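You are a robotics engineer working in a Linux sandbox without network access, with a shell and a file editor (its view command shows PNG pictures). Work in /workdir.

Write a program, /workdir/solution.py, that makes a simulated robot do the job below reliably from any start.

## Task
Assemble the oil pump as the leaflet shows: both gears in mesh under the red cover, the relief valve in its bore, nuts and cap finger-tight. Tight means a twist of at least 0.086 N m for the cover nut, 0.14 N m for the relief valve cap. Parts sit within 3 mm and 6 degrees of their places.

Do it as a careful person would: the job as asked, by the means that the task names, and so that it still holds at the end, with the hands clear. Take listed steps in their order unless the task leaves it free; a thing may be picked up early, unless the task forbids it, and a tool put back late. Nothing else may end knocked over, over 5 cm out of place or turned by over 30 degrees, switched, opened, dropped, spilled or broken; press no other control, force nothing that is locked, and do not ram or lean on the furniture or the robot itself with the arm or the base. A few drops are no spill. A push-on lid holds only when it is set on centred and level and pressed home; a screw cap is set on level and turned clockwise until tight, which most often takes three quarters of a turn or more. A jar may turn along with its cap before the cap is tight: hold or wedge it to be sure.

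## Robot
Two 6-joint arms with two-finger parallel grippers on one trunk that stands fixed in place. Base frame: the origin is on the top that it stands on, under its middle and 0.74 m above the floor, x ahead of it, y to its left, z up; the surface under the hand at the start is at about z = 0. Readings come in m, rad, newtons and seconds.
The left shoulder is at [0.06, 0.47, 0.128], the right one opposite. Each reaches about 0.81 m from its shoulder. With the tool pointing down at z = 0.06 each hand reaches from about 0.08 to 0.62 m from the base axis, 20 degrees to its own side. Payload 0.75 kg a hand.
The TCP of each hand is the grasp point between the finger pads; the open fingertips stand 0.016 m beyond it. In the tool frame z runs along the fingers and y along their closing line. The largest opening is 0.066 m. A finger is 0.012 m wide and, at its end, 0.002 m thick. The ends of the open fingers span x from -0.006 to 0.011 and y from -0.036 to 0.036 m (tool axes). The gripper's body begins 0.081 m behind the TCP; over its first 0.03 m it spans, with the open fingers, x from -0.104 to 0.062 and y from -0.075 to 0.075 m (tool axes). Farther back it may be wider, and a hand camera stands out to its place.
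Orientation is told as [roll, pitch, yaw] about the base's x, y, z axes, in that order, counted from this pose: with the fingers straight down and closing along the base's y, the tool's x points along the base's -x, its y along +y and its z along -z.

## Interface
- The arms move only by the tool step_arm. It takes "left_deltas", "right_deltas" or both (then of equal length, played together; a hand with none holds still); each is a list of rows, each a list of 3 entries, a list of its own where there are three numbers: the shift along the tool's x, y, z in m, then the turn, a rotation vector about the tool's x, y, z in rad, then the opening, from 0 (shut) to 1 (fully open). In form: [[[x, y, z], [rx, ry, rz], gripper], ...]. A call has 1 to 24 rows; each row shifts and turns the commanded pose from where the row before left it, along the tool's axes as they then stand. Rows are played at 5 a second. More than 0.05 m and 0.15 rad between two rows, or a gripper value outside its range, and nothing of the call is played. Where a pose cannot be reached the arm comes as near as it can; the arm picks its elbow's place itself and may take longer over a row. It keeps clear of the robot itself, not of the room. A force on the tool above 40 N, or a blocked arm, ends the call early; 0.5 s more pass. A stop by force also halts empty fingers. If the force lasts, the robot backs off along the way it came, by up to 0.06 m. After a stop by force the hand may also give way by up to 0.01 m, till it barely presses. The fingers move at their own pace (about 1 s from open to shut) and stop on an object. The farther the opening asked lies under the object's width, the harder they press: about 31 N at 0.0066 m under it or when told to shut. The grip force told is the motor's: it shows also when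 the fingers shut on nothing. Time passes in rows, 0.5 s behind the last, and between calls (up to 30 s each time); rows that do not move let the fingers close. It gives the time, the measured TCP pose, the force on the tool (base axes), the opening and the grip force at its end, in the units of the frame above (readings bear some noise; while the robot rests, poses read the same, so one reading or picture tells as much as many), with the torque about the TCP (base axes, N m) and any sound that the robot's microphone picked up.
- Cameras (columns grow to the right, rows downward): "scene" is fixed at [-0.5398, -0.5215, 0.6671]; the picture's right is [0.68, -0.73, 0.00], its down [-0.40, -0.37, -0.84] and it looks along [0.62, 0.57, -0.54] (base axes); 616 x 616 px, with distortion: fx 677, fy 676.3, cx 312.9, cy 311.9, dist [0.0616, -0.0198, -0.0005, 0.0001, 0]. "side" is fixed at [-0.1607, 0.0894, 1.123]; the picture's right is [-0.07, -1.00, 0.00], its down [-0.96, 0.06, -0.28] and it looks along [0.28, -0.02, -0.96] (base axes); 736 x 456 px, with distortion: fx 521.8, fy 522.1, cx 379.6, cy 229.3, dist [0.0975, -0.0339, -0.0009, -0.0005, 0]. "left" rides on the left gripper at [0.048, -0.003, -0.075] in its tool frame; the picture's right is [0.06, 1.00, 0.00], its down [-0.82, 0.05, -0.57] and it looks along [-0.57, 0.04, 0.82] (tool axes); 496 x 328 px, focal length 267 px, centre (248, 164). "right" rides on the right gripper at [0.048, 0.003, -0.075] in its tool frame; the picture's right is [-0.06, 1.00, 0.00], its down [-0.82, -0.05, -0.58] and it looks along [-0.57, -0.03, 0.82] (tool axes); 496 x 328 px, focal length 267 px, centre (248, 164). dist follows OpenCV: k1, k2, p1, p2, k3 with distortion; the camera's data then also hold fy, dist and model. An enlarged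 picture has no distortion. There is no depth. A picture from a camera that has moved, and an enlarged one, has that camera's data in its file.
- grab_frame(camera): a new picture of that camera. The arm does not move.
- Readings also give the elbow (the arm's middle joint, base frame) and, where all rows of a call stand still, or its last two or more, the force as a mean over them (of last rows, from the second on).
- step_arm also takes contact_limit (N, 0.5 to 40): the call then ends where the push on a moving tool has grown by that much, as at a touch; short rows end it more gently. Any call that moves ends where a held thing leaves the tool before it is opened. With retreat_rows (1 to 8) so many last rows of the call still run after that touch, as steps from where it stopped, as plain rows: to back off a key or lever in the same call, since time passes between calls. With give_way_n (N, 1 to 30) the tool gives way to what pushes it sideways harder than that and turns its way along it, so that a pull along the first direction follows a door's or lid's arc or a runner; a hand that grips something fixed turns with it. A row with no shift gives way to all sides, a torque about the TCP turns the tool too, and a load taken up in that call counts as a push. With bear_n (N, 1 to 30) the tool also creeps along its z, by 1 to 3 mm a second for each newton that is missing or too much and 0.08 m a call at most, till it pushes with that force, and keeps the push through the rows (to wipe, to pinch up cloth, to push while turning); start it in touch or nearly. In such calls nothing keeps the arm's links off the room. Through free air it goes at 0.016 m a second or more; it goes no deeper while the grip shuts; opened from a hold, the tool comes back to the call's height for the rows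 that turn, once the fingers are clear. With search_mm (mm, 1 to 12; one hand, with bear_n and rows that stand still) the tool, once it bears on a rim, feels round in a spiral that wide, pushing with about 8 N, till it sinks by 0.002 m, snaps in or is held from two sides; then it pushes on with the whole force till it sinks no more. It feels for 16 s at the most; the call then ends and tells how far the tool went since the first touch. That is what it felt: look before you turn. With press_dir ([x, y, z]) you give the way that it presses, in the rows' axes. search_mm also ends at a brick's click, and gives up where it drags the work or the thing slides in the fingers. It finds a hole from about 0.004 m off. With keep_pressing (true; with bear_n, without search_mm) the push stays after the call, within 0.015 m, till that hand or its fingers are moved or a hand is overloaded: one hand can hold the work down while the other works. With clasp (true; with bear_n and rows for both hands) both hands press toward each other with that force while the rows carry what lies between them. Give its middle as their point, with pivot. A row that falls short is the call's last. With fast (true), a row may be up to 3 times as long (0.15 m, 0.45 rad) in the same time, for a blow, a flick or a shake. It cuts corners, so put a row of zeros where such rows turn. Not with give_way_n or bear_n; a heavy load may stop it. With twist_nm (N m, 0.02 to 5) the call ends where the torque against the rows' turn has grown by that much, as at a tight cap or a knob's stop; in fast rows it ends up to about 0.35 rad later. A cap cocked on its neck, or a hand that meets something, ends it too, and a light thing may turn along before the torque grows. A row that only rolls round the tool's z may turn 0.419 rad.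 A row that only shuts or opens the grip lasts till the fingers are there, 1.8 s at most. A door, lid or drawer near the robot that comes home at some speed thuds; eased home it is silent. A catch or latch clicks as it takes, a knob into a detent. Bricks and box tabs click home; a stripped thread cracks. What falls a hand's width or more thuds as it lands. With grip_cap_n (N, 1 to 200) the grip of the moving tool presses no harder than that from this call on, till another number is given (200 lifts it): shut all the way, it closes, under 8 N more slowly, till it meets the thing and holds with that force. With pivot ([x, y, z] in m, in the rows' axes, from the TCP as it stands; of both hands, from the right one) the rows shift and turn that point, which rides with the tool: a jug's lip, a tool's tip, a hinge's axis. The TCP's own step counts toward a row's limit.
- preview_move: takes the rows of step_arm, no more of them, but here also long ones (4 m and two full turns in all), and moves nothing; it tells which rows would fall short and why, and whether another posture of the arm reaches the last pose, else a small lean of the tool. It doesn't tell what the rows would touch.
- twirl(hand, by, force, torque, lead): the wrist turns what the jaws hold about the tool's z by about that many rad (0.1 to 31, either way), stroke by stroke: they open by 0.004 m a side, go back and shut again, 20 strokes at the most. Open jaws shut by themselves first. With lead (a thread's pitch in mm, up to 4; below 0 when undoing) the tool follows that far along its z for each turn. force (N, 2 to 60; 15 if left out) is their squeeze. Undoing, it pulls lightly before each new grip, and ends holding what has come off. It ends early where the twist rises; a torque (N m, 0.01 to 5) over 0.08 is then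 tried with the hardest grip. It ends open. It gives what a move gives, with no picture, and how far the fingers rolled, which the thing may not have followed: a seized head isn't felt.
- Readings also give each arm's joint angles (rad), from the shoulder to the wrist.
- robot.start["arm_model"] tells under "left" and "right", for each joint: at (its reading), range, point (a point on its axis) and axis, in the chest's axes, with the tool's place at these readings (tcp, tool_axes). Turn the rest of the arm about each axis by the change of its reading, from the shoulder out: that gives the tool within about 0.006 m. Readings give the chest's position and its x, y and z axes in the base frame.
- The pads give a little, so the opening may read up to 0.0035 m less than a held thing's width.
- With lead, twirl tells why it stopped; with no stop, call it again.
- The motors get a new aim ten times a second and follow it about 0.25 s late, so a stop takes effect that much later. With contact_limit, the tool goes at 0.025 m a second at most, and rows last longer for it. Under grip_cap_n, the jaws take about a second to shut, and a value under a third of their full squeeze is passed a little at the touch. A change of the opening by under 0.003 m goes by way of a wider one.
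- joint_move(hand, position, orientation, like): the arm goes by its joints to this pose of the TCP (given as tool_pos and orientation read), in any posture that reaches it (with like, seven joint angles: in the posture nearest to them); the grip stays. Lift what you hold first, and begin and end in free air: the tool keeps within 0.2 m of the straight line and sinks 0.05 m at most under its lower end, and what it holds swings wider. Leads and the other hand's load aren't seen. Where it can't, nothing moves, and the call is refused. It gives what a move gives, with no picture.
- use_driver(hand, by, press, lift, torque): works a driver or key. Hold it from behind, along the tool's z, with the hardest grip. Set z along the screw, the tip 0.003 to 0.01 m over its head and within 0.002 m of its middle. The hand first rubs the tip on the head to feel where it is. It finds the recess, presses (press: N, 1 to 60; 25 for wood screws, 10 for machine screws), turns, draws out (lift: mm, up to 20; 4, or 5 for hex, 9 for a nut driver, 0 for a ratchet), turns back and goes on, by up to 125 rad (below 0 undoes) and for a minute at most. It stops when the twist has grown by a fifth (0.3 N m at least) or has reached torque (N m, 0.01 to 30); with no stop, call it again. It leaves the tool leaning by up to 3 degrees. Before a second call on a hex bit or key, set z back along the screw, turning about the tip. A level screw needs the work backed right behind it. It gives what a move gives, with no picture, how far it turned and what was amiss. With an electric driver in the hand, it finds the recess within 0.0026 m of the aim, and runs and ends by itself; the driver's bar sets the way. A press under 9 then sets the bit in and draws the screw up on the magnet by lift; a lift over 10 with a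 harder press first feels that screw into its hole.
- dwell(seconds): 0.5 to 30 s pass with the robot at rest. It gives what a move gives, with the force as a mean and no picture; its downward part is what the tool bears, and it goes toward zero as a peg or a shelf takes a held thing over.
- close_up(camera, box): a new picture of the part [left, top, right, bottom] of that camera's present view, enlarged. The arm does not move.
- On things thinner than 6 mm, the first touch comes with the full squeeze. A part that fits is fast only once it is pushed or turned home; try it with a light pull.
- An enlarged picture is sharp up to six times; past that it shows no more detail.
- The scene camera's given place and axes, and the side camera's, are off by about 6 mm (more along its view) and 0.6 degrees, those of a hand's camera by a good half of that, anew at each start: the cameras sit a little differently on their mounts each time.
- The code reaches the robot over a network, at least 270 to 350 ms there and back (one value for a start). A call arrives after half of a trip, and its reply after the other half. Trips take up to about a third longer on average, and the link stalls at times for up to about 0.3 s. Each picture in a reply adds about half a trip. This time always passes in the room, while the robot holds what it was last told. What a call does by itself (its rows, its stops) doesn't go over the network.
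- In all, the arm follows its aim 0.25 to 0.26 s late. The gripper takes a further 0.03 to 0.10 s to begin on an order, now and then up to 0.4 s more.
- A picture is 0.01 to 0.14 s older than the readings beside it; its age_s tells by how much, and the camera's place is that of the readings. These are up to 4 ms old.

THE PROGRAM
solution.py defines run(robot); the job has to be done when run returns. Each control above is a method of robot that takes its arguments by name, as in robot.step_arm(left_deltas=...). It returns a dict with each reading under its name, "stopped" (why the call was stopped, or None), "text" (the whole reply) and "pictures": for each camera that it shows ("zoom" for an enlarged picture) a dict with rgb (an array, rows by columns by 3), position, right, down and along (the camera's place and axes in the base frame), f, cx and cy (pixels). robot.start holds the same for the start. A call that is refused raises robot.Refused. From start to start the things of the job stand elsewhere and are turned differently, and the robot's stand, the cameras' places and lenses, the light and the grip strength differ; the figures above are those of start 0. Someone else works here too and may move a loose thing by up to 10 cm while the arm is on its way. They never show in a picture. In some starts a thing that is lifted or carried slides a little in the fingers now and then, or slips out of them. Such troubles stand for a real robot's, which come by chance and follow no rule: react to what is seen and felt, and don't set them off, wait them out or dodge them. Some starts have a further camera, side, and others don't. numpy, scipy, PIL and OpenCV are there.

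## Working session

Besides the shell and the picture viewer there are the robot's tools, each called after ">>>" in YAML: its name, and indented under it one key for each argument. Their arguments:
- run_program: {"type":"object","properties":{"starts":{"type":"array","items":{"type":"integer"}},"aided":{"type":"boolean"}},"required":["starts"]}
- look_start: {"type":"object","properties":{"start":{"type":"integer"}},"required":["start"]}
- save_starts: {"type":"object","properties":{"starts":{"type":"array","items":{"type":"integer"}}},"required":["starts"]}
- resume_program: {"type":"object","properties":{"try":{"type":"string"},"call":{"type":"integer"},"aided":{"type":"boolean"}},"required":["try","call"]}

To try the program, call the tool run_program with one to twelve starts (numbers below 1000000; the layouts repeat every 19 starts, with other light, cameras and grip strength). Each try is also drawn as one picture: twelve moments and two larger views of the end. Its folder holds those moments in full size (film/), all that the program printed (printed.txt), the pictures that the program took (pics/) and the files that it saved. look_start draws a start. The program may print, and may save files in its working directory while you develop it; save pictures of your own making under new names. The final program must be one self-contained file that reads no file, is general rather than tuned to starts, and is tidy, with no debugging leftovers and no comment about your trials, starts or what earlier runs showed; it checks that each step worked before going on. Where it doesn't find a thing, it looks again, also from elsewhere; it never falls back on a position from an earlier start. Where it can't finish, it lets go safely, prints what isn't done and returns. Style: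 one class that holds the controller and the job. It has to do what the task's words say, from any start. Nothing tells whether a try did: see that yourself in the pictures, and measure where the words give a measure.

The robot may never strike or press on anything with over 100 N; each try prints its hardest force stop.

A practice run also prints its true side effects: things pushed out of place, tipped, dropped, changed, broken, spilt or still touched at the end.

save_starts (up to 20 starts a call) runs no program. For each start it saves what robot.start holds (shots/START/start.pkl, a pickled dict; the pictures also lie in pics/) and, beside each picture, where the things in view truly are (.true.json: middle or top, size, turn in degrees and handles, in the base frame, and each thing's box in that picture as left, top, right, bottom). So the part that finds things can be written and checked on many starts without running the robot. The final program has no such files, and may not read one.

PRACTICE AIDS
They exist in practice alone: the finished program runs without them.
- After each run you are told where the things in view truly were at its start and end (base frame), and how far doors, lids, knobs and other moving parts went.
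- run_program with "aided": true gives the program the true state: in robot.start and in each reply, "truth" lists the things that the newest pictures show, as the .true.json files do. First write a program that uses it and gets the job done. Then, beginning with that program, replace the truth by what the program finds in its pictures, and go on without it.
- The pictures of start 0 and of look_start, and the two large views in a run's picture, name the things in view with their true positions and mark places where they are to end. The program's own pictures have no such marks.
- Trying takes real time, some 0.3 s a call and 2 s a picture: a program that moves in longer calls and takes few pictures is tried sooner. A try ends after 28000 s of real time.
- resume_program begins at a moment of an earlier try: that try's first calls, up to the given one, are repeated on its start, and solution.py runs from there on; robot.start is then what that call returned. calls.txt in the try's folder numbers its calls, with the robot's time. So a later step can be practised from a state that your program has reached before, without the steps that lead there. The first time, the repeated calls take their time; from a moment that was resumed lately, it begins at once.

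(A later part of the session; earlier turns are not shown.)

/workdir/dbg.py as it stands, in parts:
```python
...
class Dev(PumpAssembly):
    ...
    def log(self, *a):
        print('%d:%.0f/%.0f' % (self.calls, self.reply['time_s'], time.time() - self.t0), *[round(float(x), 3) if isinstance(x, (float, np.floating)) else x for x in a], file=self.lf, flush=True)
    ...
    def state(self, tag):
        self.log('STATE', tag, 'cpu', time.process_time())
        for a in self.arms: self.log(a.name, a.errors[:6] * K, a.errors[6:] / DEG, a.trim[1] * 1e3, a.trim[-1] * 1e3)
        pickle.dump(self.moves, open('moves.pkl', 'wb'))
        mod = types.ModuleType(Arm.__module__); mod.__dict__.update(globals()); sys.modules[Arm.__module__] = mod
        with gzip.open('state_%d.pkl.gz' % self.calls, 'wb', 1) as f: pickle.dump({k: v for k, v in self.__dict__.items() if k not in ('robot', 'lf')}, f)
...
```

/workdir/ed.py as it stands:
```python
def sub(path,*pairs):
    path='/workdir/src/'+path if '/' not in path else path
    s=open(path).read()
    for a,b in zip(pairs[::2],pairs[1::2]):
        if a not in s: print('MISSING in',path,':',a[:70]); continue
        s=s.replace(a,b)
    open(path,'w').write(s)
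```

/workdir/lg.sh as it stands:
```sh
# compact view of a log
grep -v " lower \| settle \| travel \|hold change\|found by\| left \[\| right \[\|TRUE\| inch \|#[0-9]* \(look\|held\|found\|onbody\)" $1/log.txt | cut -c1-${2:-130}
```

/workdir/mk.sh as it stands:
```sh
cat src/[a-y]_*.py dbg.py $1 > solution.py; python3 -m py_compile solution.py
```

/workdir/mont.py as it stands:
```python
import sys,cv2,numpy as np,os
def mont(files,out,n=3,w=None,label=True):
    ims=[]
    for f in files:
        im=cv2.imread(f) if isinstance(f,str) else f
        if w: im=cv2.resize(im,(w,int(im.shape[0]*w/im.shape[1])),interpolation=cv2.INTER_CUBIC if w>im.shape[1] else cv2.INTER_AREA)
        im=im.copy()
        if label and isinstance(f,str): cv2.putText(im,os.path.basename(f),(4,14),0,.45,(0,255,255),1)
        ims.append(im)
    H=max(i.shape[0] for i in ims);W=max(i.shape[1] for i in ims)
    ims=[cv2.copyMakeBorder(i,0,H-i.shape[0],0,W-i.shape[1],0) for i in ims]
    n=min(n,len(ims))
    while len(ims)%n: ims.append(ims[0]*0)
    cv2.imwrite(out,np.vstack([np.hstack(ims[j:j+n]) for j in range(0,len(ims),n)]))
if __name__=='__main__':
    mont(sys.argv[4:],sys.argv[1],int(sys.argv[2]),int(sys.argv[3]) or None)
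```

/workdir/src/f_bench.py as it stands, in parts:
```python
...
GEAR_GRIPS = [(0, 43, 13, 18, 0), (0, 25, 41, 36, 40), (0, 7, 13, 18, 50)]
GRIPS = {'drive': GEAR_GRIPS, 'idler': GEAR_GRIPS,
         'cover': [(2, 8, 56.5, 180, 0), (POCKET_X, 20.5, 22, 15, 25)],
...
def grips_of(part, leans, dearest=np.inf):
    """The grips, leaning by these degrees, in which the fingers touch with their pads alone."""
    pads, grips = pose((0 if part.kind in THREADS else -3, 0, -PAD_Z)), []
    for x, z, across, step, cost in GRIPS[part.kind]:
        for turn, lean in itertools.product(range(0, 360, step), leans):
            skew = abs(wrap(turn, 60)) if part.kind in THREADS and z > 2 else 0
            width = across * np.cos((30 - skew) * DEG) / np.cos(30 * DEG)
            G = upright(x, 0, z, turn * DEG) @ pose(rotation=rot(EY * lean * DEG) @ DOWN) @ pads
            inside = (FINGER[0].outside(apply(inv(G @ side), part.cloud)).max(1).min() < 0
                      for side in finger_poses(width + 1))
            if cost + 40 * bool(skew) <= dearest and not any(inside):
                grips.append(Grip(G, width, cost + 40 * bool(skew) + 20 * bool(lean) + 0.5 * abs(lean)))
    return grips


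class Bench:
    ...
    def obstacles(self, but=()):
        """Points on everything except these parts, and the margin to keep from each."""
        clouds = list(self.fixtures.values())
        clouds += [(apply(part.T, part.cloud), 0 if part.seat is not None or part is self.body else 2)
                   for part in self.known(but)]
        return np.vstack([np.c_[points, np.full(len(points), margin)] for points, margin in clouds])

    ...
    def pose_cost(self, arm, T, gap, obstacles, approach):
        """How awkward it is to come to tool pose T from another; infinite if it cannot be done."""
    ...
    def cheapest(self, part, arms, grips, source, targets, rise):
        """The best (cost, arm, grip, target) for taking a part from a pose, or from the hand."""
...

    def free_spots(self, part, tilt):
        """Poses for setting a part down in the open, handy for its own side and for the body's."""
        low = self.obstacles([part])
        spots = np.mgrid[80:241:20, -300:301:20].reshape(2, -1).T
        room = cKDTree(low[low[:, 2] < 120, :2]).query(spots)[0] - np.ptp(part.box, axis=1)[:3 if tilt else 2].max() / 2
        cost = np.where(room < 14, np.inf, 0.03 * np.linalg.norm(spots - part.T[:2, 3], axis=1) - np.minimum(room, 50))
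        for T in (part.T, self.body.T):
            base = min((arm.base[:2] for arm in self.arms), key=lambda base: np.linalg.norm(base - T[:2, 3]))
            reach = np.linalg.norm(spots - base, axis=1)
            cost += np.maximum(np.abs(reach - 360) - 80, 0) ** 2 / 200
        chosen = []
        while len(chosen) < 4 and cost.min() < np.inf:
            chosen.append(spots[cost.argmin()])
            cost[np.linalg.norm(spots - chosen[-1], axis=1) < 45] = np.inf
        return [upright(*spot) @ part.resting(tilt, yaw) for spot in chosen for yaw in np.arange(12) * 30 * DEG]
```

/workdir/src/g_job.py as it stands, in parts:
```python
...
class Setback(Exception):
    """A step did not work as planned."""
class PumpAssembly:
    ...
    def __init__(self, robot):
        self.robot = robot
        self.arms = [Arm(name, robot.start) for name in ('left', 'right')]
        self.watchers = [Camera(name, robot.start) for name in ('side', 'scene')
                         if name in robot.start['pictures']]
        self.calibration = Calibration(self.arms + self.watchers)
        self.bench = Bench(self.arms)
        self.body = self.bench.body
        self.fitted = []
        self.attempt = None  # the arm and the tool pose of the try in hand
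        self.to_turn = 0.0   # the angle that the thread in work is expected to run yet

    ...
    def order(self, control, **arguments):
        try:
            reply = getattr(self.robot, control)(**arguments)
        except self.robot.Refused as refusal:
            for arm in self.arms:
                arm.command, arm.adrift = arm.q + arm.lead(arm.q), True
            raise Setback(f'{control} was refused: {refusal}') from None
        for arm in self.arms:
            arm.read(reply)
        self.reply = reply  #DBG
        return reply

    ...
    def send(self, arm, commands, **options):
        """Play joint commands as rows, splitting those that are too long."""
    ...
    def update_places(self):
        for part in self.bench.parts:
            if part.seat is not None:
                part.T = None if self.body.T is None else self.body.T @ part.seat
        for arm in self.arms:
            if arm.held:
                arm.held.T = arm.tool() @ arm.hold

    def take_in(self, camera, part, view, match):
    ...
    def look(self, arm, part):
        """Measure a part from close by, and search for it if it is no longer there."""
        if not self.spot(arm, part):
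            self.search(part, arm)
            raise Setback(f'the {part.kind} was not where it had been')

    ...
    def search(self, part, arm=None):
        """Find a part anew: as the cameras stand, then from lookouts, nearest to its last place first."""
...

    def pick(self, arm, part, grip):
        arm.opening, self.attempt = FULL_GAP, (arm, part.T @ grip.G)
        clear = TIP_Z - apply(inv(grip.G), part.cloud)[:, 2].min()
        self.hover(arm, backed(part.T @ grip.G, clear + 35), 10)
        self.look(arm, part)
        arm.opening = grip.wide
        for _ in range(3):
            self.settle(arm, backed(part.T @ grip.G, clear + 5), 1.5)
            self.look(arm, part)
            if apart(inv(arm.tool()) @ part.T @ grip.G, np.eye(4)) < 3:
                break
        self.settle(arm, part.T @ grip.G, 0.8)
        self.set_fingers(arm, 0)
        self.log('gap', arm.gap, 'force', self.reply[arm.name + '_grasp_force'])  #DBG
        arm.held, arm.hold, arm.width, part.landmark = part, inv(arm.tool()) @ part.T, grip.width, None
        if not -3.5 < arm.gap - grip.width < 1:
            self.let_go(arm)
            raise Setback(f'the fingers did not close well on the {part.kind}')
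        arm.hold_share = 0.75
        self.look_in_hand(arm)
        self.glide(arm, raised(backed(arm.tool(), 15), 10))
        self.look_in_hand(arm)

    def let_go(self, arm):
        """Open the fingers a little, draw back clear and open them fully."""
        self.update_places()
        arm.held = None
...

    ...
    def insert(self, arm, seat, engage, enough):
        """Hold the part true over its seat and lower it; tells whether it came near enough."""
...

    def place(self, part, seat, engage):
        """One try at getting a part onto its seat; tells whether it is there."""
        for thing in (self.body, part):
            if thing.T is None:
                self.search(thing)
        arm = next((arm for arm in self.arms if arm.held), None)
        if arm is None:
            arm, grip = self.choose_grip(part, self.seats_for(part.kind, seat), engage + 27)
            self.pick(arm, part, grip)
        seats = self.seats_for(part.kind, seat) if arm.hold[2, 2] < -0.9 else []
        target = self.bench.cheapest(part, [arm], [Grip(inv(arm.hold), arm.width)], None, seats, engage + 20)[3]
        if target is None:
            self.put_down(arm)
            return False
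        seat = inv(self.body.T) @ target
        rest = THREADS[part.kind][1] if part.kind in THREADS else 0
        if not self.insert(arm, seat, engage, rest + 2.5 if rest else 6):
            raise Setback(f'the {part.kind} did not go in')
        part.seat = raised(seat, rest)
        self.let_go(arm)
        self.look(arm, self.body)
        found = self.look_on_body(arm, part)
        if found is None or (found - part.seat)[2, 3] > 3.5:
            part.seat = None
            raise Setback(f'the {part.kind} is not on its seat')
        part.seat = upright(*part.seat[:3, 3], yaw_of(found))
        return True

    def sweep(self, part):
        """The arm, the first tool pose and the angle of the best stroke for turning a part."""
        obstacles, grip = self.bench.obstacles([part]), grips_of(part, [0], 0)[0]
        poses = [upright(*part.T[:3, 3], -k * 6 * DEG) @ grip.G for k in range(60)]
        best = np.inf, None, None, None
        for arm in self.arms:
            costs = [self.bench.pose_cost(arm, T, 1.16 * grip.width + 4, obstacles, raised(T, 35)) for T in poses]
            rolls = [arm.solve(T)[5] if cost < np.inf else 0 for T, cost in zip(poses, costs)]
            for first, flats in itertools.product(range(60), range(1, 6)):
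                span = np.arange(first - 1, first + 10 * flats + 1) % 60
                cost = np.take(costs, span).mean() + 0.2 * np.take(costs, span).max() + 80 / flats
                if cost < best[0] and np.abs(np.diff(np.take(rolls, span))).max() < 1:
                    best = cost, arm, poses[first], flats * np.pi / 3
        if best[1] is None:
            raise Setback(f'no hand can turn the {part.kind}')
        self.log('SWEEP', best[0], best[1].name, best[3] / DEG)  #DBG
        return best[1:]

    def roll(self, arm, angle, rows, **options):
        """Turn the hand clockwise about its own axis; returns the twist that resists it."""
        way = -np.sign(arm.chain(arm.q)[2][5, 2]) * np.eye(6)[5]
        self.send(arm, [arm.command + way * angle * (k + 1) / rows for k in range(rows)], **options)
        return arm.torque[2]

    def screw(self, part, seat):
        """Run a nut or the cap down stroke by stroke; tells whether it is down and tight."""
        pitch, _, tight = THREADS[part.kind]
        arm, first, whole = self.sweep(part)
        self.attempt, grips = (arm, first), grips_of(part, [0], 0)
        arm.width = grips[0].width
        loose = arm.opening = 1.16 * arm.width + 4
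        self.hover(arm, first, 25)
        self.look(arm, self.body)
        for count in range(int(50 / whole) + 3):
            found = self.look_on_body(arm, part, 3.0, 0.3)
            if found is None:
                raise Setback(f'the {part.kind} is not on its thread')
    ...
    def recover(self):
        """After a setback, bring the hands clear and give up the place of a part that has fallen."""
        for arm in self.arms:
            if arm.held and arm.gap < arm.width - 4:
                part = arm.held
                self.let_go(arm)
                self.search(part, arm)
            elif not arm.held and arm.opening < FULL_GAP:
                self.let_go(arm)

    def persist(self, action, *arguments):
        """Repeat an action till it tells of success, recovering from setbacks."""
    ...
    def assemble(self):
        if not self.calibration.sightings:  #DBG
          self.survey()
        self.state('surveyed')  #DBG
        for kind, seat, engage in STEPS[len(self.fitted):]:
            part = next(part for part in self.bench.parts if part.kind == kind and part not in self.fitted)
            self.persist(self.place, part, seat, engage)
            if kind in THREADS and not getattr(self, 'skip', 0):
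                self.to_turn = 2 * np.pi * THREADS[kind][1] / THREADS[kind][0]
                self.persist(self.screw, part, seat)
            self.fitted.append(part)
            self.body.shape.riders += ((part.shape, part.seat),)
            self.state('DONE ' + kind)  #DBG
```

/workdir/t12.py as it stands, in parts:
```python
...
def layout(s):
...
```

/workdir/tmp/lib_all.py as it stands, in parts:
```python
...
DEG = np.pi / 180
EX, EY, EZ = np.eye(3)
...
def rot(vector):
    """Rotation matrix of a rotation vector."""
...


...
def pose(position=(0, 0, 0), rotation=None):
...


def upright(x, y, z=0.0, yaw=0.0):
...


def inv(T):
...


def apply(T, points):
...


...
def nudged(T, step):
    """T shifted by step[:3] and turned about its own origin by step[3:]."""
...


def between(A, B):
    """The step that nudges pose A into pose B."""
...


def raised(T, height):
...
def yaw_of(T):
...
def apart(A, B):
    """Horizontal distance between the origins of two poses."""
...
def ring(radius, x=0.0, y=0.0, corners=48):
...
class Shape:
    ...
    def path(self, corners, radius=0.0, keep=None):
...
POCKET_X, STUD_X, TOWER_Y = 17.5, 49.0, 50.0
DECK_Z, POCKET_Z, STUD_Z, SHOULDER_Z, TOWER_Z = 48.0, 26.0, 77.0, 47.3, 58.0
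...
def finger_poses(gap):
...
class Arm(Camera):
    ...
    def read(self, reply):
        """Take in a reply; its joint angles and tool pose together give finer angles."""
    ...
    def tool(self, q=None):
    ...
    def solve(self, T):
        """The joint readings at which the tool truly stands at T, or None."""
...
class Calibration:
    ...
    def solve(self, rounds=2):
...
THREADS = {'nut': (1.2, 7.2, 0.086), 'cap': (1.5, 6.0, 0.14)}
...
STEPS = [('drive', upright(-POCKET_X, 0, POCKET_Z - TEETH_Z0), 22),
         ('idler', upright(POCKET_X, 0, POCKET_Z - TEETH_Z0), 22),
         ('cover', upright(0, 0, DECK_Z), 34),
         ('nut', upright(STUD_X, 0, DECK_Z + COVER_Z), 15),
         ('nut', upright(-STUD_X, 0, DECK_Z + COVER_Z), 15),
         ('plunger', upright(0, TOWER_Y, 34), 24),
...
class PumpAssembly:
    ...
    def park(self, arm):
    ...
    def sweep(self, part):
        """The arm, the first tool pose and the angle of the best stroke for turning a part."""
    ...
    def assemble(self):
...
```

View /workdir/start0/pics/000_side.png

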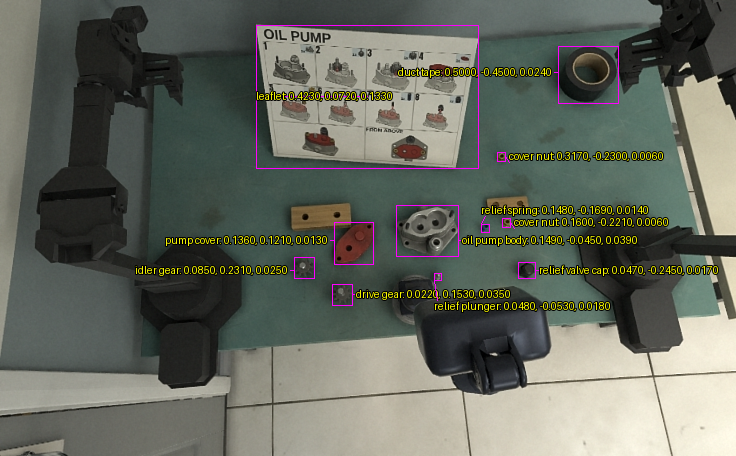

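```bash
cd /workdir && cat layouts.txt | cut -c1-260 | head -24; ls runs | tail -12; cat t12.py; cat hs.py
```

```text
== 0 ['scene', 'right', 'left', 'side'] [0.3957, 0.4705, 0.2042] [0.2967, -0.3978, 0.3194] [0.0001, 0.0001, 0.1279] [0.06, 0.47, 0.0] [0.06, -0.47, 0.0]
    scene [-0.5398 -0.5215  0.6671] [ 0.6157  0.5707 -0.5434] 677.0 (616, 616, 3)
    side [-0.1607  0.0894  1.123 ] [ 0.282  -0.0188 -0.9592] 521.8 (456, 736, 3)
    267.1 (328, 496, 3)
     cover nut [0.16, -0.221, 0.006] [0.019, 0.019, 0.011] 169.0 0
     cover nut [0.317, -0.23, 0.006] [0.019, 0.019, 0.011] -13.0 0
     drive gear [0.022, 0.153, 0.035] [0.041, 0.04, 0.07] -53.0 0
     duct tape [0.5, -0.45, 0.024] [0.115, 0.115, 0.048] -78.0 0
     idler gear [0.085, 0.231, 0.025] [0.041, 0.04, 0.05] 46.0 0
     leaflet [0.423, 0.072, 0.133] [0.42, 0.193, 0.265] -98.0 0
     oil pump body [0.149, -0.045, 0.039] [0.128, 0.107, 0.077] 102.0 0
     pump cover [0.136, 0.121, 0.013] [0.116, 0.056, 0.026] -46.0 0
     relief plunger [0.048, -0.053, 0.018] [0.014, 0.014, 0.036] 72.0 0
     relief spring [0.148, -0.169, 0.014] [0.012, 0.012, 0.028] 110.0 0
     relief valve cap [0.047, -0.245, 0.017] [0.031, 0.027, 0.034] 1.0 0
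== 1 ['scene', 'right', 'left', 'side'] [0.3973, 0.4699, 0.283] [0.3196, -0.3753, 0.2883] [-0.0001, -0.0001, 0.128] [0.06, 0.47, 0.0] [0.06, -0.47, 0.0]
    scene [-0.3953 -0.7623  0.3898] [ 0.6342  0.7206 -0.2802] 658.1 (616, 616, 3)
    side [-0.0074  0.0795  1.1513] [ 0.1127 -0.0061 -0.9936] 519.7 (456, 736, 3)
    267.1 (328, 496, 3)
     cover nut [0.231, -0.192, 0.006] [0.019, 0.019, 0.011] 90.0 0
     cover nut [0.27, -0.044, 0.006] [0.019, 0.019, 0.011] -165.0 0
     drive gear [0.123, 0.179, 0.035] [0.041, 0.04, 0.07] 133.0 0
     duct tape [0.5, -0.35, 0.024] [0.115, 0.115, 0.048] -78.0 0
     idler gear [0.328, 0.267, 0.025] [0.041, 0.04, 0.05] 109.0 0
016_start999999
017_start0
018_start0
018_start2
019_start2
019_start3
019_start5
019_start6
020_start3
021_start3
022_start0
022_start3
from dev import *
exec(open('dbg.py').read()); os.chdir('tmp/w0')
class R: pass
def layout(s):
    r=R(); r.start=pickle.load(open(f'/workdir/shots/{s}/start.pkl','rb')); j=Dev(r); d={}
    for c in('side','scene'):
        for t in json.load(open(f'/workdir/shots/{s}/pics/000_{c}.true.json'))['things']:
            if t['name'] in NAMES: d[(t['name'],tuple(t['centre']))]=t
    for t in d.values():
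        p=next(p for p in j.bench.parts if p.T is None and p.kind==NAMES[t['name']]); p.T=true_pose(t)
        if t['tilt']: p.T=upright(*p.T[:2,3])@p.resting({46:44}.get(t['tilt'],t['tilt']),{8:2.6,10:-1.6,15:-1.5,17:1.5}[s])
    p=undist(r.start['pictures']['side']); j.bench.set_fixture('leaflet',apply(find_leaflet(View(p,camera_pose(p))).T,LEAFLET_POINTS),7)
    return j
if __name__=='__main__':
  for s in list(range(19))[int(sys.argv[1])::2]:
    j=layout(s); out=[]; t0=time.time()
    for kind,seat,engage in STEPS:
        part=next(p for p in j.bench.parts if p.kind==kind and p not in j.fitted); o=kind[:3]+':'
        try:
          for n in range(4):
            seats=j.seats_for(kind,seat); a,g=j.choose_grip(part,seats,engage+27); gs=[Grip(g.G,g.width)]
            c0=j.bench.pose_cost(a,part.T@g.G,g.wide,j.bench.obstacles([part]),backed(part.T@g.G,35))
            c,_,_,T=j.bench.cheapest(part,[a],gs,None,seats if g.G[2,2]<-.9 else [],engage+20)
            o+=a.name[0].upper()+('/%d'%round(180-tilt_of(g.G)/DEG) if g.G[2,2]>-.999 else '')
            if T is not None: o+='(%d,%d)'%(c0,c); break
            for tilt in RESTS.get(kind,[0]):
                c,_,_,T=j.bench.cheapest(part,[a],gs,None,j.bench.free_spots(part,tilt),35)
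                if T is not None: break
            part.T=T; o+='>%d,%d,%d>'%(*T[:2,3],tilt)
          part.T=T; part.seat=inv(j.body.T)@T; j.fitted.append(part)
          if kind in THREADS: a,T,st=j.sweep(part); o+=a.name[0]+'%d'%round(st/DEG)
        except Setback as e: o+=' FAIL '+str(e); part.seat=seat; part.T=j.body.T@seat; j.fitted.append(part)
        out.append(o)
    print(s,round(time.time()-t0),*out,flush=True)
import sys,re,glob,numpy as np
for d in sorted(glob.glob('runs/%s_*'%sys.argv[1])):
    L=open(d+'/log.txt').read().split('\n')
    for i,l in enumerate(L):
        if 'hold change' in l:
            v=np.array(re.search(r'\[(.*?)\]',l).group(1).split(),float); p=L[i+1].split()
            if np.abs(v[:3]).max()>1.2 or np.abs(v[3:5]).max()>2.5 or float(p[4])<0.62: print(d[5:],l.split()[0],v,p[1],p[2],p[4],p[5])
```

```bash
cd /workdir && cat dev.py ed.py && cat > t16.py <<'E'
exec(open('t12.py').read().split("if __name__")[0])
j=layout(1); B=j.body.T.copy(); print(B[:3,3], yaw_of(B)/DEG)
for p in j.bench.parts[1:]: p.T=None
for d in (20,28,35):
  for a in range(0,181,30):
    j.body.T=pose(rot(EZ*a*DEG)@EX*d)@B; o=[]
    t0=time.time()
    for kind,seat,e in STEPS:
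        if kind in THREADS:
            p=next(p for p in j.bench.parts if p.kind==kind); p.T=j.body.T@seat
            try: o.append(round(j.sweep(p)[2]/DEG))
            except Setback: o.append(0)
            p.T=None
    print(d,a,o,round(time.time()-t0,1))
E
python3 t16.py
```

```text
import glob,pickle,os,sys,json,time
src=''.join(open(f).read() for f in sorted(glob.glob('/workdir/src/[a-y]_*.py')))
open('/workdir/tmp/lib_all.py','w').write(src)
exec(compile(src,'/workdir/tmp/lib_all.py','exec'))
from mont import mont
np.set_printoptions(precision=2,suppress=True,linewidth=170)
NAMES={'oil pump body':'body','drive gear':'drive','idler gear':'idler','pump cover':'cover','cover nut':'nut','relief plunger':'plunger','relief spring':'spring','relief valve cap':'cap'}
def true_pose(t):
    k=NAMES[t['name']]; c=np.array(t['centre'])*1000
    T=upright(c[0],c[1],t['foot_top_z'][0]*1000,t['yaw']*DEG)
    if k=='body': T=T@pose((0,-11.5,0))
    return T
def draw(view,items,crop=None,out=500,gain=1.0):
    im=np.clip(view.rgb[:,:,::-1]*gain,0,255).astype('u1')
    px=[view.outline(s,T)[2] for s,T in items]
    l,t,r,b=0,0,im.shape[1],im.shape[0]
    if crop and len(px[0]):
        l,t=np.maximum(px[0].min(0)-crop,0).astype(int); r,b=np.minimum(px[0].max(0)+crop,view.size).astype(int)
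    k=out/max(r-l,b-t)
    im=cv2.resize(im[t:b,l:r],None,fx=k,fy=k,interpolation=cv2.INTER_CUBIC)
    for p,c in zip(px,[(0,255,0),(255,0,255),(0,255,255),(255,255,0),(0,128,255)]*9):
        for u,v in (p+0.5-(l,t))*k-0.5: cv2.circle(im,(int(round(u*16)),int(round(v*16))),10,c,-1,cv2.LINE_AA,4)
    return im
def last(start=None):
    return sorted(glob.glob('/workdir/runs/*'+(f'_start{start}' if start is not None else '')))[-1]
def undist(p):
    if 'dist' not in p: return p
    K=np.array([[p['f'],0,p['cx']-.5],[0,p['fy'],p['cy']-.5],[0,0,1]]); K2=K.copy(); K2[1,1]=p['f']
    q=dict(p); q['rgb']=cv2.undistort(p['rgb'],K,p['dist'],None,K2); return q
def sub(path,*pairs):
    path='/workdir/src/'+path if '/' not in path else path
    s=open(path).read()
    for a,b in zip(pairs[::2],pairs[1::2]):
        if a not in s: print('MISSING in',path,':',a[:70]); continue
        s=s.replace(a,b)
    open(path,'w').write(s)
[  42.81 -288.71    0.  ] -169.0
20 0 [300, 300, 0] 0.5
20 30 [300, 300, 0] 0.5
20 60 [300, 300, 60] 0.5
20 90 [300, 300, 60] 0.5
20 120 [300, 300, 60] 0.5
20 150 [300, 300, 0] 0.5
20 180 [300, 300, 0] 0.5
28 0 [300, 300, 0] 0.5
28 30 [300, 300, 0] 0.5
28 60 [300, 300, 60] 0.5
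28 90 [300, 300, 120] 0.5
28 120 [300, 300, 60] 0.5
28 150 [300, 300, 60] 0.5
28 180 [300, 300, 0] 0.5
35 0 [300, 300, 0] 0.5
35 30 [300, 300, 60] 0.6
35 60 [300, 300, 120] 0.5
35 90 [300, 300, 300] 0.5
35 120 [300, 300, 300] 0.5
35 150 [300, 300, 60] 0.5
35 180 [300, 300, 0] 0.5
```

```bash
cd /workdir && cp -r src tmp/src_bak1 && cat > /tmp/e.py <<'E'
import sys; sys.path.insert(0,'/workdir')
from ed import sub
s=open('/workdir/src/g_job.py').read()
a=s.index('    def sweep(self, part):'); b=s.index('    def roll(self')
s=s[:a]+s[b:]
open('/workdir/src/g_job.py','w').write(s)
sub('f_bench.py',
"    def free_spots(self, part, tilt):",
'''    def sweep(self, part, place, obstacles):
        """The best (cost, arm, first tool pose, angle) of a stroke that turns a part at this place."""
        grip = grips_of(part, [0], 0)[0]
        poses = [upright(*place, -k * 6 * DEG) @ grip.G for k in range(60)]
        best = np.inf, None, None, None
        for arm in self.arms:
            costs = [self.pose_cost(arm, T, 1.16 * grip.width + 4, obstacles, raised(T, 35)) for T in poses]
            rolls = [arm.solve(T)[5] if cost < np.inf else 0 for T, cost in zip(poses, costs)]
            for first, flats in itertools.product(range(60), range(1, 6)):
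                span = np.arange(first - 1, first + 10 * flats + 1) % 60
                cost = np.take(costs, span).mean() + 0.2 * np.take(costs, span).max() + 80 / flats
                if cost < best[0] and np.abs(np.diff(np.take(rolls, span))).max() < 1:
                    best = cost, arm, poses[first], flats * np.pi / 3
        return best

    def free_spots(self, part, tilt):''',
"GRIPS = {'drive': GEAR_GRIPS, 'idler': GEAR_GRIPS,",
"GRIPS = {'body': [(15, 42, 56.5, 180, 0), (-15, 42, 56.5, 180, 0)],\n         'drive': GEAR_GRIPS, 'idler': GEAR_GRIPS,")
sub('g_job.py',
"        arm, first, whole = self.sweep(part)\n",
'''        _, arm, first, whole = self.bench.sweep(part, part.T[:3, 3], self.bench.obstacles([part]))
        if arm is None:
            raise Setback(f'no hand can turn the {part.kind}')
        self.log('SWEEP', _, arm.name, whole / DEG)  #DBG
''',
'''    def pick(self, arm, part, grip):
''','''    def grasp(self, arm, part, grip):
        """Come down on a part along the fingers, steered by the hand's camera, and shut them."""
''',
'''            raise Setback(f'the fingers did not close well on the {part.kind}')
        arm.hold_share = 0.75
''','''            raise Setback(f'the fingers did not close well on the {part.kind}')

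    def pick(self, arm, part, grip):
        self.grasp(arm, part, grip)
        arm.hold_share = 0.75
''',
'''        for part in self.bench.parts:
            if part.seat is not None:
                part.T = None if self.body.T is None else self.body.T @ part.seat
        for arm in self.arms:
            if arm.held:
                arm.held.T = arm.tool() @ arm.hold
''','''        for arm in self.arms:
            if arm.held:
                arm.held.T = arm.tool() @ arm.hold
        for part in self.bench.parts:
            if part.seat is not None:
                part.T = None if self.body.T is None else self.body.T @ part.seat
''',
'''    def place(self, part, seat, engage):
''','''    def make_room(self):
        """Drag the body a little way if it stands where no hand could turn a nut or the cap."""
        if self.body.T is None:
            self.search(self.body)
        if self.station is None or apart(self.station, self.body.T) > 50:
            self.station = self.body.T
        fixed = self.bench.obstacles([part for part in self.bench.parts if 'rack' not in part.kind])
        threads = [(part, seat) for part, seat, _ in self.steps[len(self.fitted):] if part.kind in THREADS]

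        def cost(T):
            return sum(self.bench.sweep(part, (T @ seat)[:3, 3], fixed)[0] for part, seat in threads)

        if cost(self.body.T) < np.inf:
            return True
        around = self.bench.obstacles([self.body] + self.fitted)
        around = cKDTree(around[around[:, 2] < STUD_Z, :2])
        targets = [upright(*shift) @ self.station for shift in ring(33, corners=12)]
        targets = [T for T in targets if around.query(apply(T, self.body.cloud)[:, :2])[0].min() > 6]
        best, target = min([(cost(T), T) for T in targets] + [(np.inf, None)], key=lambda option: option[0])
        grips = grips_of(self.body, (0, 15, -15))
        _, arm, grip, _ = self.bench.cheapest(self.body, self.arms, grips, self.body.T, [target] * int(best < np.inf), 35)
        if arm is None:
            return True
        self.log('DRAG', arm.name, target[:3, 3], best)  #DBG
        self.grasp(arm, self.body, grip)
        goal, trim = target @ inv(arm.hold), copy.deepcopy(arm.trim)
        for _ in range(12):
            step = between(arm.tool(), goal)
            self.log('drag', step * K, self.reply[arm.name + '_ft_force'], (arm.command - arm.q))  #DBG
            if apart(arm.tool(), goal) < 3:
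                break
            aim = arm.solve(nudged(arm.tool(), step * min(1, 6 / apart(arm.tool(), goal))))
            if aim is None:
                break
            self.send(arm, np.linspace(arm.command, arm.command + aim - arm.q, 4)[1:])
        self.let_go(arm)
        self.look(arm, self.body)
        return False

    def place(self, part, seat, engage):
''',
"        goal, trim = target @ inv(arm.hold), copy.deepcopy(arm.trim)\n","        goal = target @ inv(arm.hold)\n",
'''        self.fitted = []
''','''        spare = list(self.bench.parts)
        self.steps = [(spare.pop([part.kind for part in spare].index(kind)), *rest) for kind, *rest in STEPS]
        self.fitted = []
        self.station = None  # where the body stood before the robot moved it
''',
'''        for kind, seat, engage in STEPS[len(self.fitted):]:
            part = next(part for part in self.bench.parts if part.kind == kind and part not in self.fitted)
''','''        for part, seat, engage in self.steps[len(self.fitted):]:
            kind = part.kind
            self.persist(self.make_room)
''',
'''            if arm.held and arm.gap < arm.width - 4:
                part = arm.held
''','''            if arm.held is self.body or arm.held and arm.gap < arm.width - 4:
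                part = arm.held
''')
E
python3 /tmp/e.py; sed -i 's/a,T,st=j.sweep(part); o+=a.name\[0\]+/_,a,T,st=j.bench.sweep(part,part.T[:3,3],j.bench.obstacles([part])); o+="NOTURN" if a is None else a.name[0]+/' t12.py
cat > t16.py <<'E'
exec(open('t12.py').read().split("if __name__")[0])
j=layout(1)
gs=grips_of(j.body,(0,15,-15)); print([(g.G[:3,3],g.cost) for g in gs])
def grasp(a,p,g): print(a.name,g.G); raise SystemExit
j.grasp=grasp; j.log=print; j.make_room()
E
python3 t16.py
```

```text
[(array([18.,  0., 53.]), 0.0), (array([20.74,  0.  , 51.85]), 27.5), (array([15.05,  0.  , 53.4 ]), 27.5), (array([12.,  0., 53.]), 0.0), (array([14.95,  0.  , 53.4 ]), 27.5), (array([-12.,   0.,  53.]), 0.0), (array([-14.95,   0.  ,  53.4 ]), 27.5), (array([-18.,   0.,  53.]), 0.0), (array([-20.74,   0.  ,  51.85]), 27.5)]
DRAG right [  42.81 -255.71    0.  ] 376.1637797018474
right [[  0.97  -0.     0.26 -20.74]
 [ -0.    -1.    -0.     0.  ]
 [  0.26   0.    -0.97  51.85]
 [  0.     0.     0.     1.  ]]
```

```bash
cd /workdir && cat > /tmp/e.py <<'E'
import sys; sys.path.insert(0,'/workdir')
from ed import sub
sub('f_bench.py',"[(15, 42, 56.5, 180, 0), (-15, 42, 56.5, 180, 0)]","[(POCKET_X, 43, 56.5, 180, 0), (-POCKET_X, 43, 56.5, 180, 0)]",
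"for side in finger_poses(width + 1))","for side in finger_poses(width + 1) + finger_poses(width + 10))")
E
python3 /tmp/e.py; python3 t16.py; cat > exp9.py <<'E'
def run(robot):
    j=Dev(robot)
    j.skip=SKIP
    try:
        j.assemble()
        for a in j.arms: j.park(a)
        print('finished')
    except Exception as e: print(repr(e)); j.log(traceback.format_exc())
    j.state('end')
E
sed 's/SKIP/0/' exp9.py > full.py; sed 's/SKIP/1/' exp9.py > skip.py; sh mk.sh full.py
```

```text
[(array([20.5,  0. , 54. ]), 0.0), (array([23.24,  0.  , 52.85]), 27.5), (array([17.45,  0.  , 54.4 ]), 27.5), (array([-17.45,   0.  ,  54.4 ]), 27.5), (array([-23.24,   0.  ,  52.85]), 27.5)]
DRAG right [  42.81 -255.71    0.  ] 376.1637797018474
right [[  0.97  -0.     0.26 -23.24]
 [ -0.    -1.    -0.     0.  ]
 [  0.26   0.    -0.97  52.85]
 [  0.     0.     0.     1.  ]]
```

>>> run_program:
  starts: [1,3]
  aided: true

```text
start 1: the program ran to its end; ended at 1694 s after 965 calls; force stops 0; side effects: none; picture: runs/023_start1/film.png
truly, at the start (base frame, m): oil pump body middle [0.045, -0.3, 0.039], turned -169.0 degrees; drive gear middle [0.123, 0.179, 0.035], turned 133.0 degrees; idler gear middle [0.328, 0.267, 0.025], turned 109.0 degrees; pump cover middle [0.147, 0.014, 0.013], turned -90.0 degrees; relief plunger middle [0.233, -0.04, 0.018], turned 51.0 degrees; relief spring middle [0.171, -0.253, 0.014], turned 118.0 degrees; cover nut middle [0.231, -0.192, 0.006], turned 90.0 degrees; cover nut middle [0.27, -0.044, 0.006], turned -165.0 degrees; relief valve cap middle [0.111, -0.117, 0.017], turned -32.0 degrees; duct tape middle [0.5, -0.35, 0.024], turned -78.0 degrees; leaflet middle [0.416, -0.002, 0.133], turned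 -96.0 degrees
truly, at the end (base frame, m): oil pump body middle [0.043, -0.28, 0.039], turned 139.0 degrees; drive gear middle [0.064, -0.282, 0.047], turned -148.0 degrees; idler gear middle [0.037, -0.259, 0.037], turned 121.0 degrees; pump cover middle [0.051, -0.271, 0.061], turned 139.0 degrees; relief plunger middle [0.017, -0.309, 0.052], turned -8.0 degrees; relief spring middle [0.018, -0.309, 0.062], turned 154.0 degrees; cover nut middle [0.014, -0.238, 0.067], turned 27.0 degrees; cover nut middle [0.087, -0.303, 0.067], turned 6.0 degrees; relief valve cap middle [0.018, -0.308, 0.065], turned -26.0 degrees; duct tape middle [0.5, -0.35, 0.024], turned -78.0 degrees
finished

start 3: the program ran to its end; ended at 375 s after 187 calls; force stops 0; side effects: none; picture: runs/023_start3/film.png
truly, at the start (base frame, m): oil pump body middle [0.094, -0.198, 0.039], turned 147.0 degrees; drive gear middle [0.085, -0.016, 0.035], turned 67.0 degrees; idler gear middle [0.236, 0.399, 0.025], turned 71.0 degrees; pump cover middle [0.129, 0.204, 0.013], turned 170.0 degrees; relief plunger middle [0.272, -0.032, 0.018], turned 49.0 degrees; relief spring middle [0.143, -0.085, 0.014], turned -3.0 degrees; cover nut middle [0.119, -0.362, 0.006], turned 52.0 degrees; cover nut middle [0.39, -0.204, 0.006], turned 2.0 degrees; relief valve cap middle [0.235, 0.025, 0.017], turned -41.0 degrees; leaflet middle [0.447, 0.059, 0.133], turned -80.0 degrees; duct tape middle [0.5, -0.35, 0.024], turned -78.0 degrees
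truly, at the end (base frame, m): oil pump body middle [0.094, -0.198, 0.039], turned 147.0 degrees; drive gear middle [0.115, -0.197, 0.047], turned 178.0 degrees; idler gear middle [0.086, -0.178, 0.037], turned -46.0 degrees; pump cover middle [0.1, -0.187, 0.061], turned 147.0 degrees; relief plunger middle [0.272, -0.032, 0.018], turned 49.0 degrees; relief spring middle [0.143, -0.085, 0.014], turned -3.0 degrees; cover nut middle [0.119, -0.362, 0.006], turned 52.0 degrees; cover nut middle [0.39, -0.204, 0.006], turned 2.0 degrees; relief valve cap middle [0.235, 0.025, 0.017], turned -41.0 degrees; leaflet middle [0.447, 0.059, 0.133], turned -80.0 degrees; duct tape middle [0.5, -0.35, 0.024], turned -78.0 degrees
Setback('no hand can take the nut')
```

```bash
cd /workdir; sh lg.sh runs/023_start1 150 | grep -v "regrip\|swift\|on body" | head -120
```

```text
1:0/1 LEAFLET side 0.857 [412.29   9.49   8.25] -96.545
1:0/1 fingers 0.961
3:5/4 fingers 0.967
45:89/94 LEAFLET side 0.962 [429.5   -6.22   0.57] -96.087
45:89/94 STATE surveyed cpu 30.192
51:106/108 gap 58.0 force 32.9
54:111/110 SETBACK the fingers did not close well on the body
61:130/126 gap 58.0 force 33.3
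64:134/128 SETBACK the fingers did not close well on the body
71:154/143 gap 58.0 force 33.5
74:158/146 SETBACK the fingers did not close well on the body
82:179/162 gap 58.0 force 32.6
85:183/164 SETBACK the fingers did not close well on the body
92:203/178 gap 58.0 force 33.1
95:207/181 SETBACK the fingers did not close well on the body
102:227/196 gap 58.0 force 32.8
105:231/199 SETBACK the fingers did not close well on the body
113:253/215 gap 58.0 force 33.4
116:257/217 SETBACK the fingers did not close well on the body
123:276/232 gap 58.0 force 33.6
126:281/234 SETBACK the fingers did not close well on the body
133:300/249 gap 58.0 force 33.1
136:306/251 SETBACK the fingers did not close well on the body
145:328/267 gap 58.0 force 33.5
148:333/270 SETBACK the fingers did not close well on the body
155:353/286 gap 58.0 force 33.5
158:358/289 SETBACK the fingers did not close well on the body
165:377/303 gap 58.0 force 33.1
168:382/306 SETBACK the fingers did not close well on the body
175:401/320 gap 58.0 force 33.1
178:406/323 SETBACK the fingers did not close well on the body
178:406/327 PLAN drive inf None None True
178:406/328 PLAN drive 14.376 left 0.0 False
185:429/339 gap 12.2 force 33.4
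188:437/356 PUT DOWN drive 0 [ 80. 100.   0.]
198:462/378 PLAN drive 60.395 right 27.5 True
210:492/393 gap 12.2 force 33.0
229:530/432 SHORT drive -0.289
234:536/436 STATE DONE drive cpu 138.08
234:536/441 PLAN idler inf None None True
234:536/441 PLAN idler 14.737 left 0.0 False
242:560/452 gap 11.9 force 32.5
245:563/455 PUT DOWN idler 0 [ 80. 100.   0.]
256:580/468 PLAN idler 72.63 right 27.5 True
270:612/485 gap 12.2 force 32.9
287:642/513 SHORT idler -0.351
292:647/518 STATE DONE idler cpu 152.898
292:647/523 PLAN cover 133.829 right 52.5 True
301:670/534 gap 21.5 force 33.2
322:701/567 SHORT cover 0.906
327:706/572 STATE DONE cover cpu 160.172
327:706/577 PLAN nut 75.631 right 27.5 True
334:724/587 gap 13.0 force 33.6
350:746/620 SHORT nut 7.322
355:751/630 SWEEP 201.919 right 300.0
368:779/665 SETBACK the fingers did not close well on the nut
371:784/669 SWEEP 211.827 right 240.0
378:795/679 SETBACK the fingers did not close well on the nut
381:800/684 SWEEP 211.289 right 180.0
387:810/693 SETBACK the fingers did not close well on the nut
390:815/698 SWEEP 211.566 right 180.0
403:834/725 SETBACK the fingers did not close well on the nut
406:839/729 SWEEP 212.923 right 300.0
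419:864/755 SETBACK the fingers did not close well on the nut
422:869/759 SWEEP 219.69 right 180.0
473:955/836 SETBACK the fingers did not close well on the nut
476:960/839 SWEEP 196.958 right 120.0
556:1066/982 STATE DONE nut cpu 178.177
556:1066/985 PLAN nut 67.04 right 27.5 True
566:1091/999 gap 13.0 force 32.8
585:1119/1036 SHORT nut 6.236
590:1124/1043 SWEEP 189.248 right 300.0
729:1333/1351 #156 lost_body share 0.495 109 T [  38.86 -299.98  -20.94] yaw 177.1 tilt 2.8 lm None
729:1333/1351 SEARCH body
732:1333/1356 SETBACK the body was not where it had been
732:1333/1357 SWEEP 199.376 right 300.0
753:1370/1381 STATE DONE nut cpu 193.055
753:1370/1382 PLAN plunger 91.275 right 27.5 True
762:1389/1391 gap 5.5 force 32.9
779:1413/1416 SHORT plunger 2.216
784:1418/1423 STATE DONE plunger cpu 196.535
784:1418/1424 PLAN spring 77.024 right 27.5 True
791:1432/1430 gap 11.0 force 32.6
809:1461/1463 SHORT spring -0.058
814:1466/1468 STATE DONE spring cpu 203.689
814:1466/1469 PLAN cap 86.001 right 27.5 True
821:1480/1478 gap 26.4 force 33.1
844:1512/1514 SHORT cap 5.115
849:1518/1519 SWEEP 252.271 right 120.0
963:1684/1733 STATE DONE cap cpu 212.742
965:1694/1738 STATE end cpu 212.946
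```

```bash
cd /workdir && sh lg.sh runs/023_start3 150 | grep -v "regrip\|swift\|on body" | head -50
```

```text
1:0/1 LEAFLET side 0.831 [446.31  59.46   6.13] -80.159
1:0/1 fingers 0.924
4:10/6 fingers 0.942
47:106/109 LEAFLET side 0.89 [442.8   58.81   8.56] -79.778
47:106/109 STATE surveyed cpu 37.871
47:106/111 PLAN drive 21.472 right 0.0 True
55:124/120 gap 12.2 force 31.5
71:148/141 SHORT drive 0.021
76:153/147 STATE DONE drive cpu 42.037
76:153/148 PLAN idler inf None None True
76:153/148 PLAN idler 14.386 left 0.0 False
79:165/155 #38 lost_idler share 0.202 526 T [247.7  377.67  14.69] yaw 4.8 tilt 11.3 lm 7
79:165/155 SEARCH idler
81:165/162 SETBACK the idler was not where it had been
81:165/162 PLAN idler inf None None True
81:165/162 PLAN idler 92.565 left 44.0 False
89:190/174 gap 12.0 force 32.0
92:193/177 PUT DOWN idler 0 [100.  60.   0.]
102:215/193 PLAN idler 23.086 right 0.0 True
114:244/207 gap 12.2 force 32.0
129:267/226 SHORT idler -0.367
134:272/232 STATE DONE idler cpu 55.349
134:272/233 PLAN cover inf None None True
134:272/233 PLAN cover 22.227 left 0.0 False
142:295/244 gap 55.9 force 31.8
145:298/247 PUT DOWN cover 0 [ 80. 100.   0.]
154:315/263 PLAN cover 70.569 right 27.5 True
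164:341/275 gap 55.9 force 32.2
182:368/299 SHORT cover -0.345
187:373/304 STATE DONE cover cpu 64.461
187:373/305 PLAN nut inf None None True
187:373/306 PLAN nut inf None None False
187:373/306 SETBACK no hand can take the nut
187:373/306 PLAN nut inf None None True
187:373/307 PLAN nut inf None None False
187:373/307 SETBACK no hand can take the nut
187:373/307 PLAN nut inf None None True
187:373/308 PLAN nut inf None None False
187:373/308 SETBACK no hand can take the nut
187:373/308 PLAN nut inf None None True
187:373/309 PLAN nut inf None None False
187:373/309 SETBACK no hand can take the nut
187:373/310 PLAN nut inf None None True
187:373/311 PLAN nut inf None None False
187:373/311 SETBACK no hand can take the nut
187:373/311 PLAN nut inf None None True
187:373/312 PLAN nut inf None None False
187:373/312 SETBACK no hand can take the nut
187:373/312 PLAN nut inf None None True
187:373/313 PLAN nut inf None None False
```

```bash
cd /workdir; grep "TRUE body" runs/023_start1/log.txt | awk 'NR%3==1' | cut -c1-90 | head -70
```

```text
1:0/1     TRUE body [  42.81 -288.71    0.  ] -169.0 0
108:244/210     TRUE body [  44.   -291.67    0.  ] -170.0 0
161:370/299     TRUE body [  45.2  -296.64    0.  ] -171.0 0
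373:788/672     TRUE body [  44.   -297.67    0.  ] -170.0 0
450:917/801     TRUE body [  41.4  -294.61    0.  ] -172.0 0
470:950/832     TRUE body [  39.6  -293.59    0.  ] -173.0 0
601:1149/1069     TRUE body [  41.2  -295.53    0.  ] -176.0 0
729:1333/1350     TRUE body [  57.92 -264.82    0.  ] 143.0 0
868:1547/1548     TRUE body [  55.24 -266.06    0.  ] 141.0 0
895:1588/1591     TRUE body [  53.39 -268.19    0.  ] 140.0 0
928:1638/1655     TRUE body [  51.54 -271.32    0.  ] 139.0 0
```

```bash
cd /workdir && awk -F: '$1>=355 && $1<=425' runs/023_start1/log.txt | grep -v "TRUE \(drive\|idler\|cover\)" | cut -c1-170 | head -90
```

```text
355:751/629 on body [ 0.08  0.58  1.23 -0.63  0.23  0.19] 0.899
355:751/629 #107 onbody_nut share 0.899 365 T [   1.55 -306.22   70.33] yaw 54.4 tilt 0.7 lm None
355:751/630 SWEEP 201.919 right 300.0
356:758/633 travel right 4 [   1.54 -305.64  113.08] [-1.94  0.26  0.89  0.04 -0.06  0.32]
357:758/635 #108 look_body share 0.821 425 T [  50.43 -298.5     0.34] yaw -170.3 tilt 0.0 lm 24
358:758/636 on body [ 0.03  0.16 -0.18 -1.54  0.22 -0.81] 0.792
358:758/636 #109 onbody_nut share 0.792 399 T [   2.12 -306.89   69.37] yaw 54.0 tilt 1.6 lm None
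359:762/637 settle 1 [-0.94 -0.11  0.21 -0.05  0.08 -0.53]
360:764/638 settle 1 [ 0.32  0.15 -0.32 -0.2   0.01  0.09]
361:765/641 regrip 13.0 [ 0.13 -0.03 -0.13 -0.21 -0.11 -0.05]
363:770/650 swift 4.982 to turn 32.717 twist 0.0 None [-0.21  0.09  1.03]
366:775/660     TRUE body [  44.   -296.67    0.  ] -170.0 0
366:775/660     TRUE nut [  -4. -305.   69.] -63.0 0
366:775/660 on body [  1.82   1.46  -0.    -0.75   0.27 -11.32] 0.866
366:775/660 #110 onbody_nut share 0.866 380 T [   0.58 -308.64   68.59] yaw 117.2 tilt 0.8 lm None
367:778/663 settle 1 [ 0.41 -0.03  0.11  0.05  0.02 -0.08]
368:779/665 regrip 15.1 [ 0.45 -0.03 -0.14 -0.03 -0.02 -0.08]
368:779/665 SETBACK the fingers did not close well on the nut
371:784/669 SWEEP 211.827 right 240.0
372:788/671 travel right 4 [   0.58 -308.64  112.59] [-0.71 -0.24  0.24  0.02  0.1  -0.35]
373:788/672     TRUE body [  44.   -297.67    0.  ] -170.0 0
373:788/672     TRUE nut [  -4. -306.   69.] -55.0 0
373:788/672 #111 look_body share 0.864 81 T [  48.85 -297.96   -0.04] yaw -168.6 tilt 0.0 lm 26
374:788/674 on body [ 0.29 -0.27  0.55 -0.76 -0.11  6.66] 0.883
374:788/674 #112 onbody_nut share 0.883 385 T [   0.49 -307.46   68.76] yaw 125.7 tilt 0.8 lm None
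375:791/675 settle 1 [ 1.15  0.85 -0.7  -0.03 -0.03 -0.39]
377:794/677 settle 2 [ 0.03  0.16  0.58  0.19 -0.05  0.17]
378:795/679 regrip 16.5 [-0.06 -0.14  0.38  0.09  0.02  0.55]
378:795/679 SETBACK the fingers did not close well on the nut
381:800/684 SWEEP 211.289 right 180.0
382:803/686 travel right 4 [   0.49 -307.46  112.2 ] [-0.42 -0.23  1.08  0.06 -0.16  0.44]
383:803/687 #113 look_body share 0.839 124 T [  48.47 -297.16   -0.09] yaw -169.0 tilt 0.0 lm 27
384:803/688 on body [ 0.35  0.1   0.42  0.21 -1.54 -6.6 ] 0.831
384:803/688 #114 onbody_nut share 0.831 419 T [   0.04 -306.67   68.58] yaw 118.6 tilt 1.6 lm None
385:807/690 settle 1 [-0.5  -0.35 -0.19  0.   -0.01 -0.17]
386:809/691 settle 1 [-0.1  -0.33 -0.42  0.02 -0.05  0.19]
387:810/693 regrip 17.7 [-0.25 -0.35 -0.27 -0.    0.03  0.2 ]
387:810/693 SETBACK the fingers did not close well on the nut
390:815/698 SWEEP 211.566 right 180.0
391:817/699 travel right 4 [   0.04 -306.67  112.15] [ 0.86  0.3   0.59 -0.03 -0.09 -0.18]
392:817/701 #115 look_body share 0.763 169 T [  48.7  -297.58   -0.05] yaw -170.1 tilt 0.0 lm 28
393:817/702 on body [-0.04  0.14  0.63 -0.87  0.67 -0.57] 0.861
393:817/702 #116 onbody_nut share 0.861 395 T [   0.5  -306.15   68.83] yaw 117.0 tilt 1.1 lm None
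394:820/703 settle 1 [-0.31  0.3  -0.26 -0.12 -0.1   0.18]
395:821/704 settle 1 [-0.06 -0.08 -0.78  0.16  0.1   0.36]
396:822/706 regrip 13.0 [ 0.3   0.12 -0.71  0.18  0.1   0.44]
398:826/716 swift 3.149 to turn 29.568 twist 0.0 None [ 0.02  1.06 -0.22]
401:830/721     TRUE body [  43.2  -296.64    0.  ] -171.0 0
401:830/721     TRUE nut [  -5. -304.   68.] 122.0 0
401:830/721 on body [ 0.64 -0.39  0.71 -0.72 -0.35  6.4 ] 0.781
401:830/721 #117 onbody_nut share 0.781 415 T [  -0.2  -305.88   68.31] yaw -57.0 tilt 0.8 lm None
402:833/723 settle 1 [ 0.58  0.15  0.9  -0.04 -0.02 -0.29]
403:834/725 regrip 17.7 [ 0.39  0.25  0.8  -0.14  0.1  -0.3 ]
403:834/725 SETBACK the fingers did not close well on the nut
406:839/729 SWEEP 212.923 right 300.0
407:844/732 travel right 4 [  -0.19 -305.88  111.59] [-0.06  0.46  0.45  0.11  0.03  0.18]
408:844/733 #118 look_body share 0.833 527 T [  48.09 -298.29    0.39] yaw -169.7 tilt 0.0 lm 29
409:844/734 on body [ 0.17  0.1   0.15 -1.26  0.49 -0.43] 0.85
409:844/734 #119 onbody_nut share 0.85 387 T [  -0.27 -307.17   68.19] yaw -57.1 tilt 1.4 lm None
410:847/735 settle 1 [ 0.02 -0.48 -0.55 -0.08 -0.02 -0.17]
411:849/736 settle 1 [ 0.05  0.2  -0.8  -0.17 -0.06  0.09]
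412:850/738 regrip 13.0 [ 0.19  0.4  -0.31 -0.19 -0.07  0.34]
414:855/748 swift 5.347 to turn 24.221 twist 0.07 None [-0.58  0.54  0.78]
417:860/753     TRUE nut [  -5. -305.   67.] 176.0 0
417:860/753 on body [ 0.3   0.61 -0.01 -0.59 -0.06 -0.15] 0.872
417:860/753 #120 onbody_nut share 0.872 375 T [  -0.45 -307.83   67.01] yaw -3.6 tilt 0.6 lm None
418:863/754 settle 1 [-0.32 -0.51  0.53  0.04 -0.15  0.29]
419:864/755 regrip 16.5 [-0.33 -0.24  0.57 -0.05 -0.1   0.33]
419:864/755 SETBACK the fingers did not close well on the nut
422:869/759 SWEEP 219.69 right 180.0
423:874/763 travel right 4 [  -0.45 -307.83  111.01] [-0.42 -0.17  0.78  0.3   0.07 -0.06]
424:874/763     TRUE nut [  -5. -305.   67.] 167.0 0
424:874/764 #121 look_body share 0.739 188 T [  47.89 -297.43    0.02] yaw -170.2 tilt 0.0 lm 30
425:874/765 on body [-0.03  0.57  0.52 -0.77  0.49 -7.55] 0.878
425:874/765 #122 onbody_nut share 0.878 386 T [  -0.27 -306.29   67.16] yaw -11.7 tilt 0.9 lm None
```

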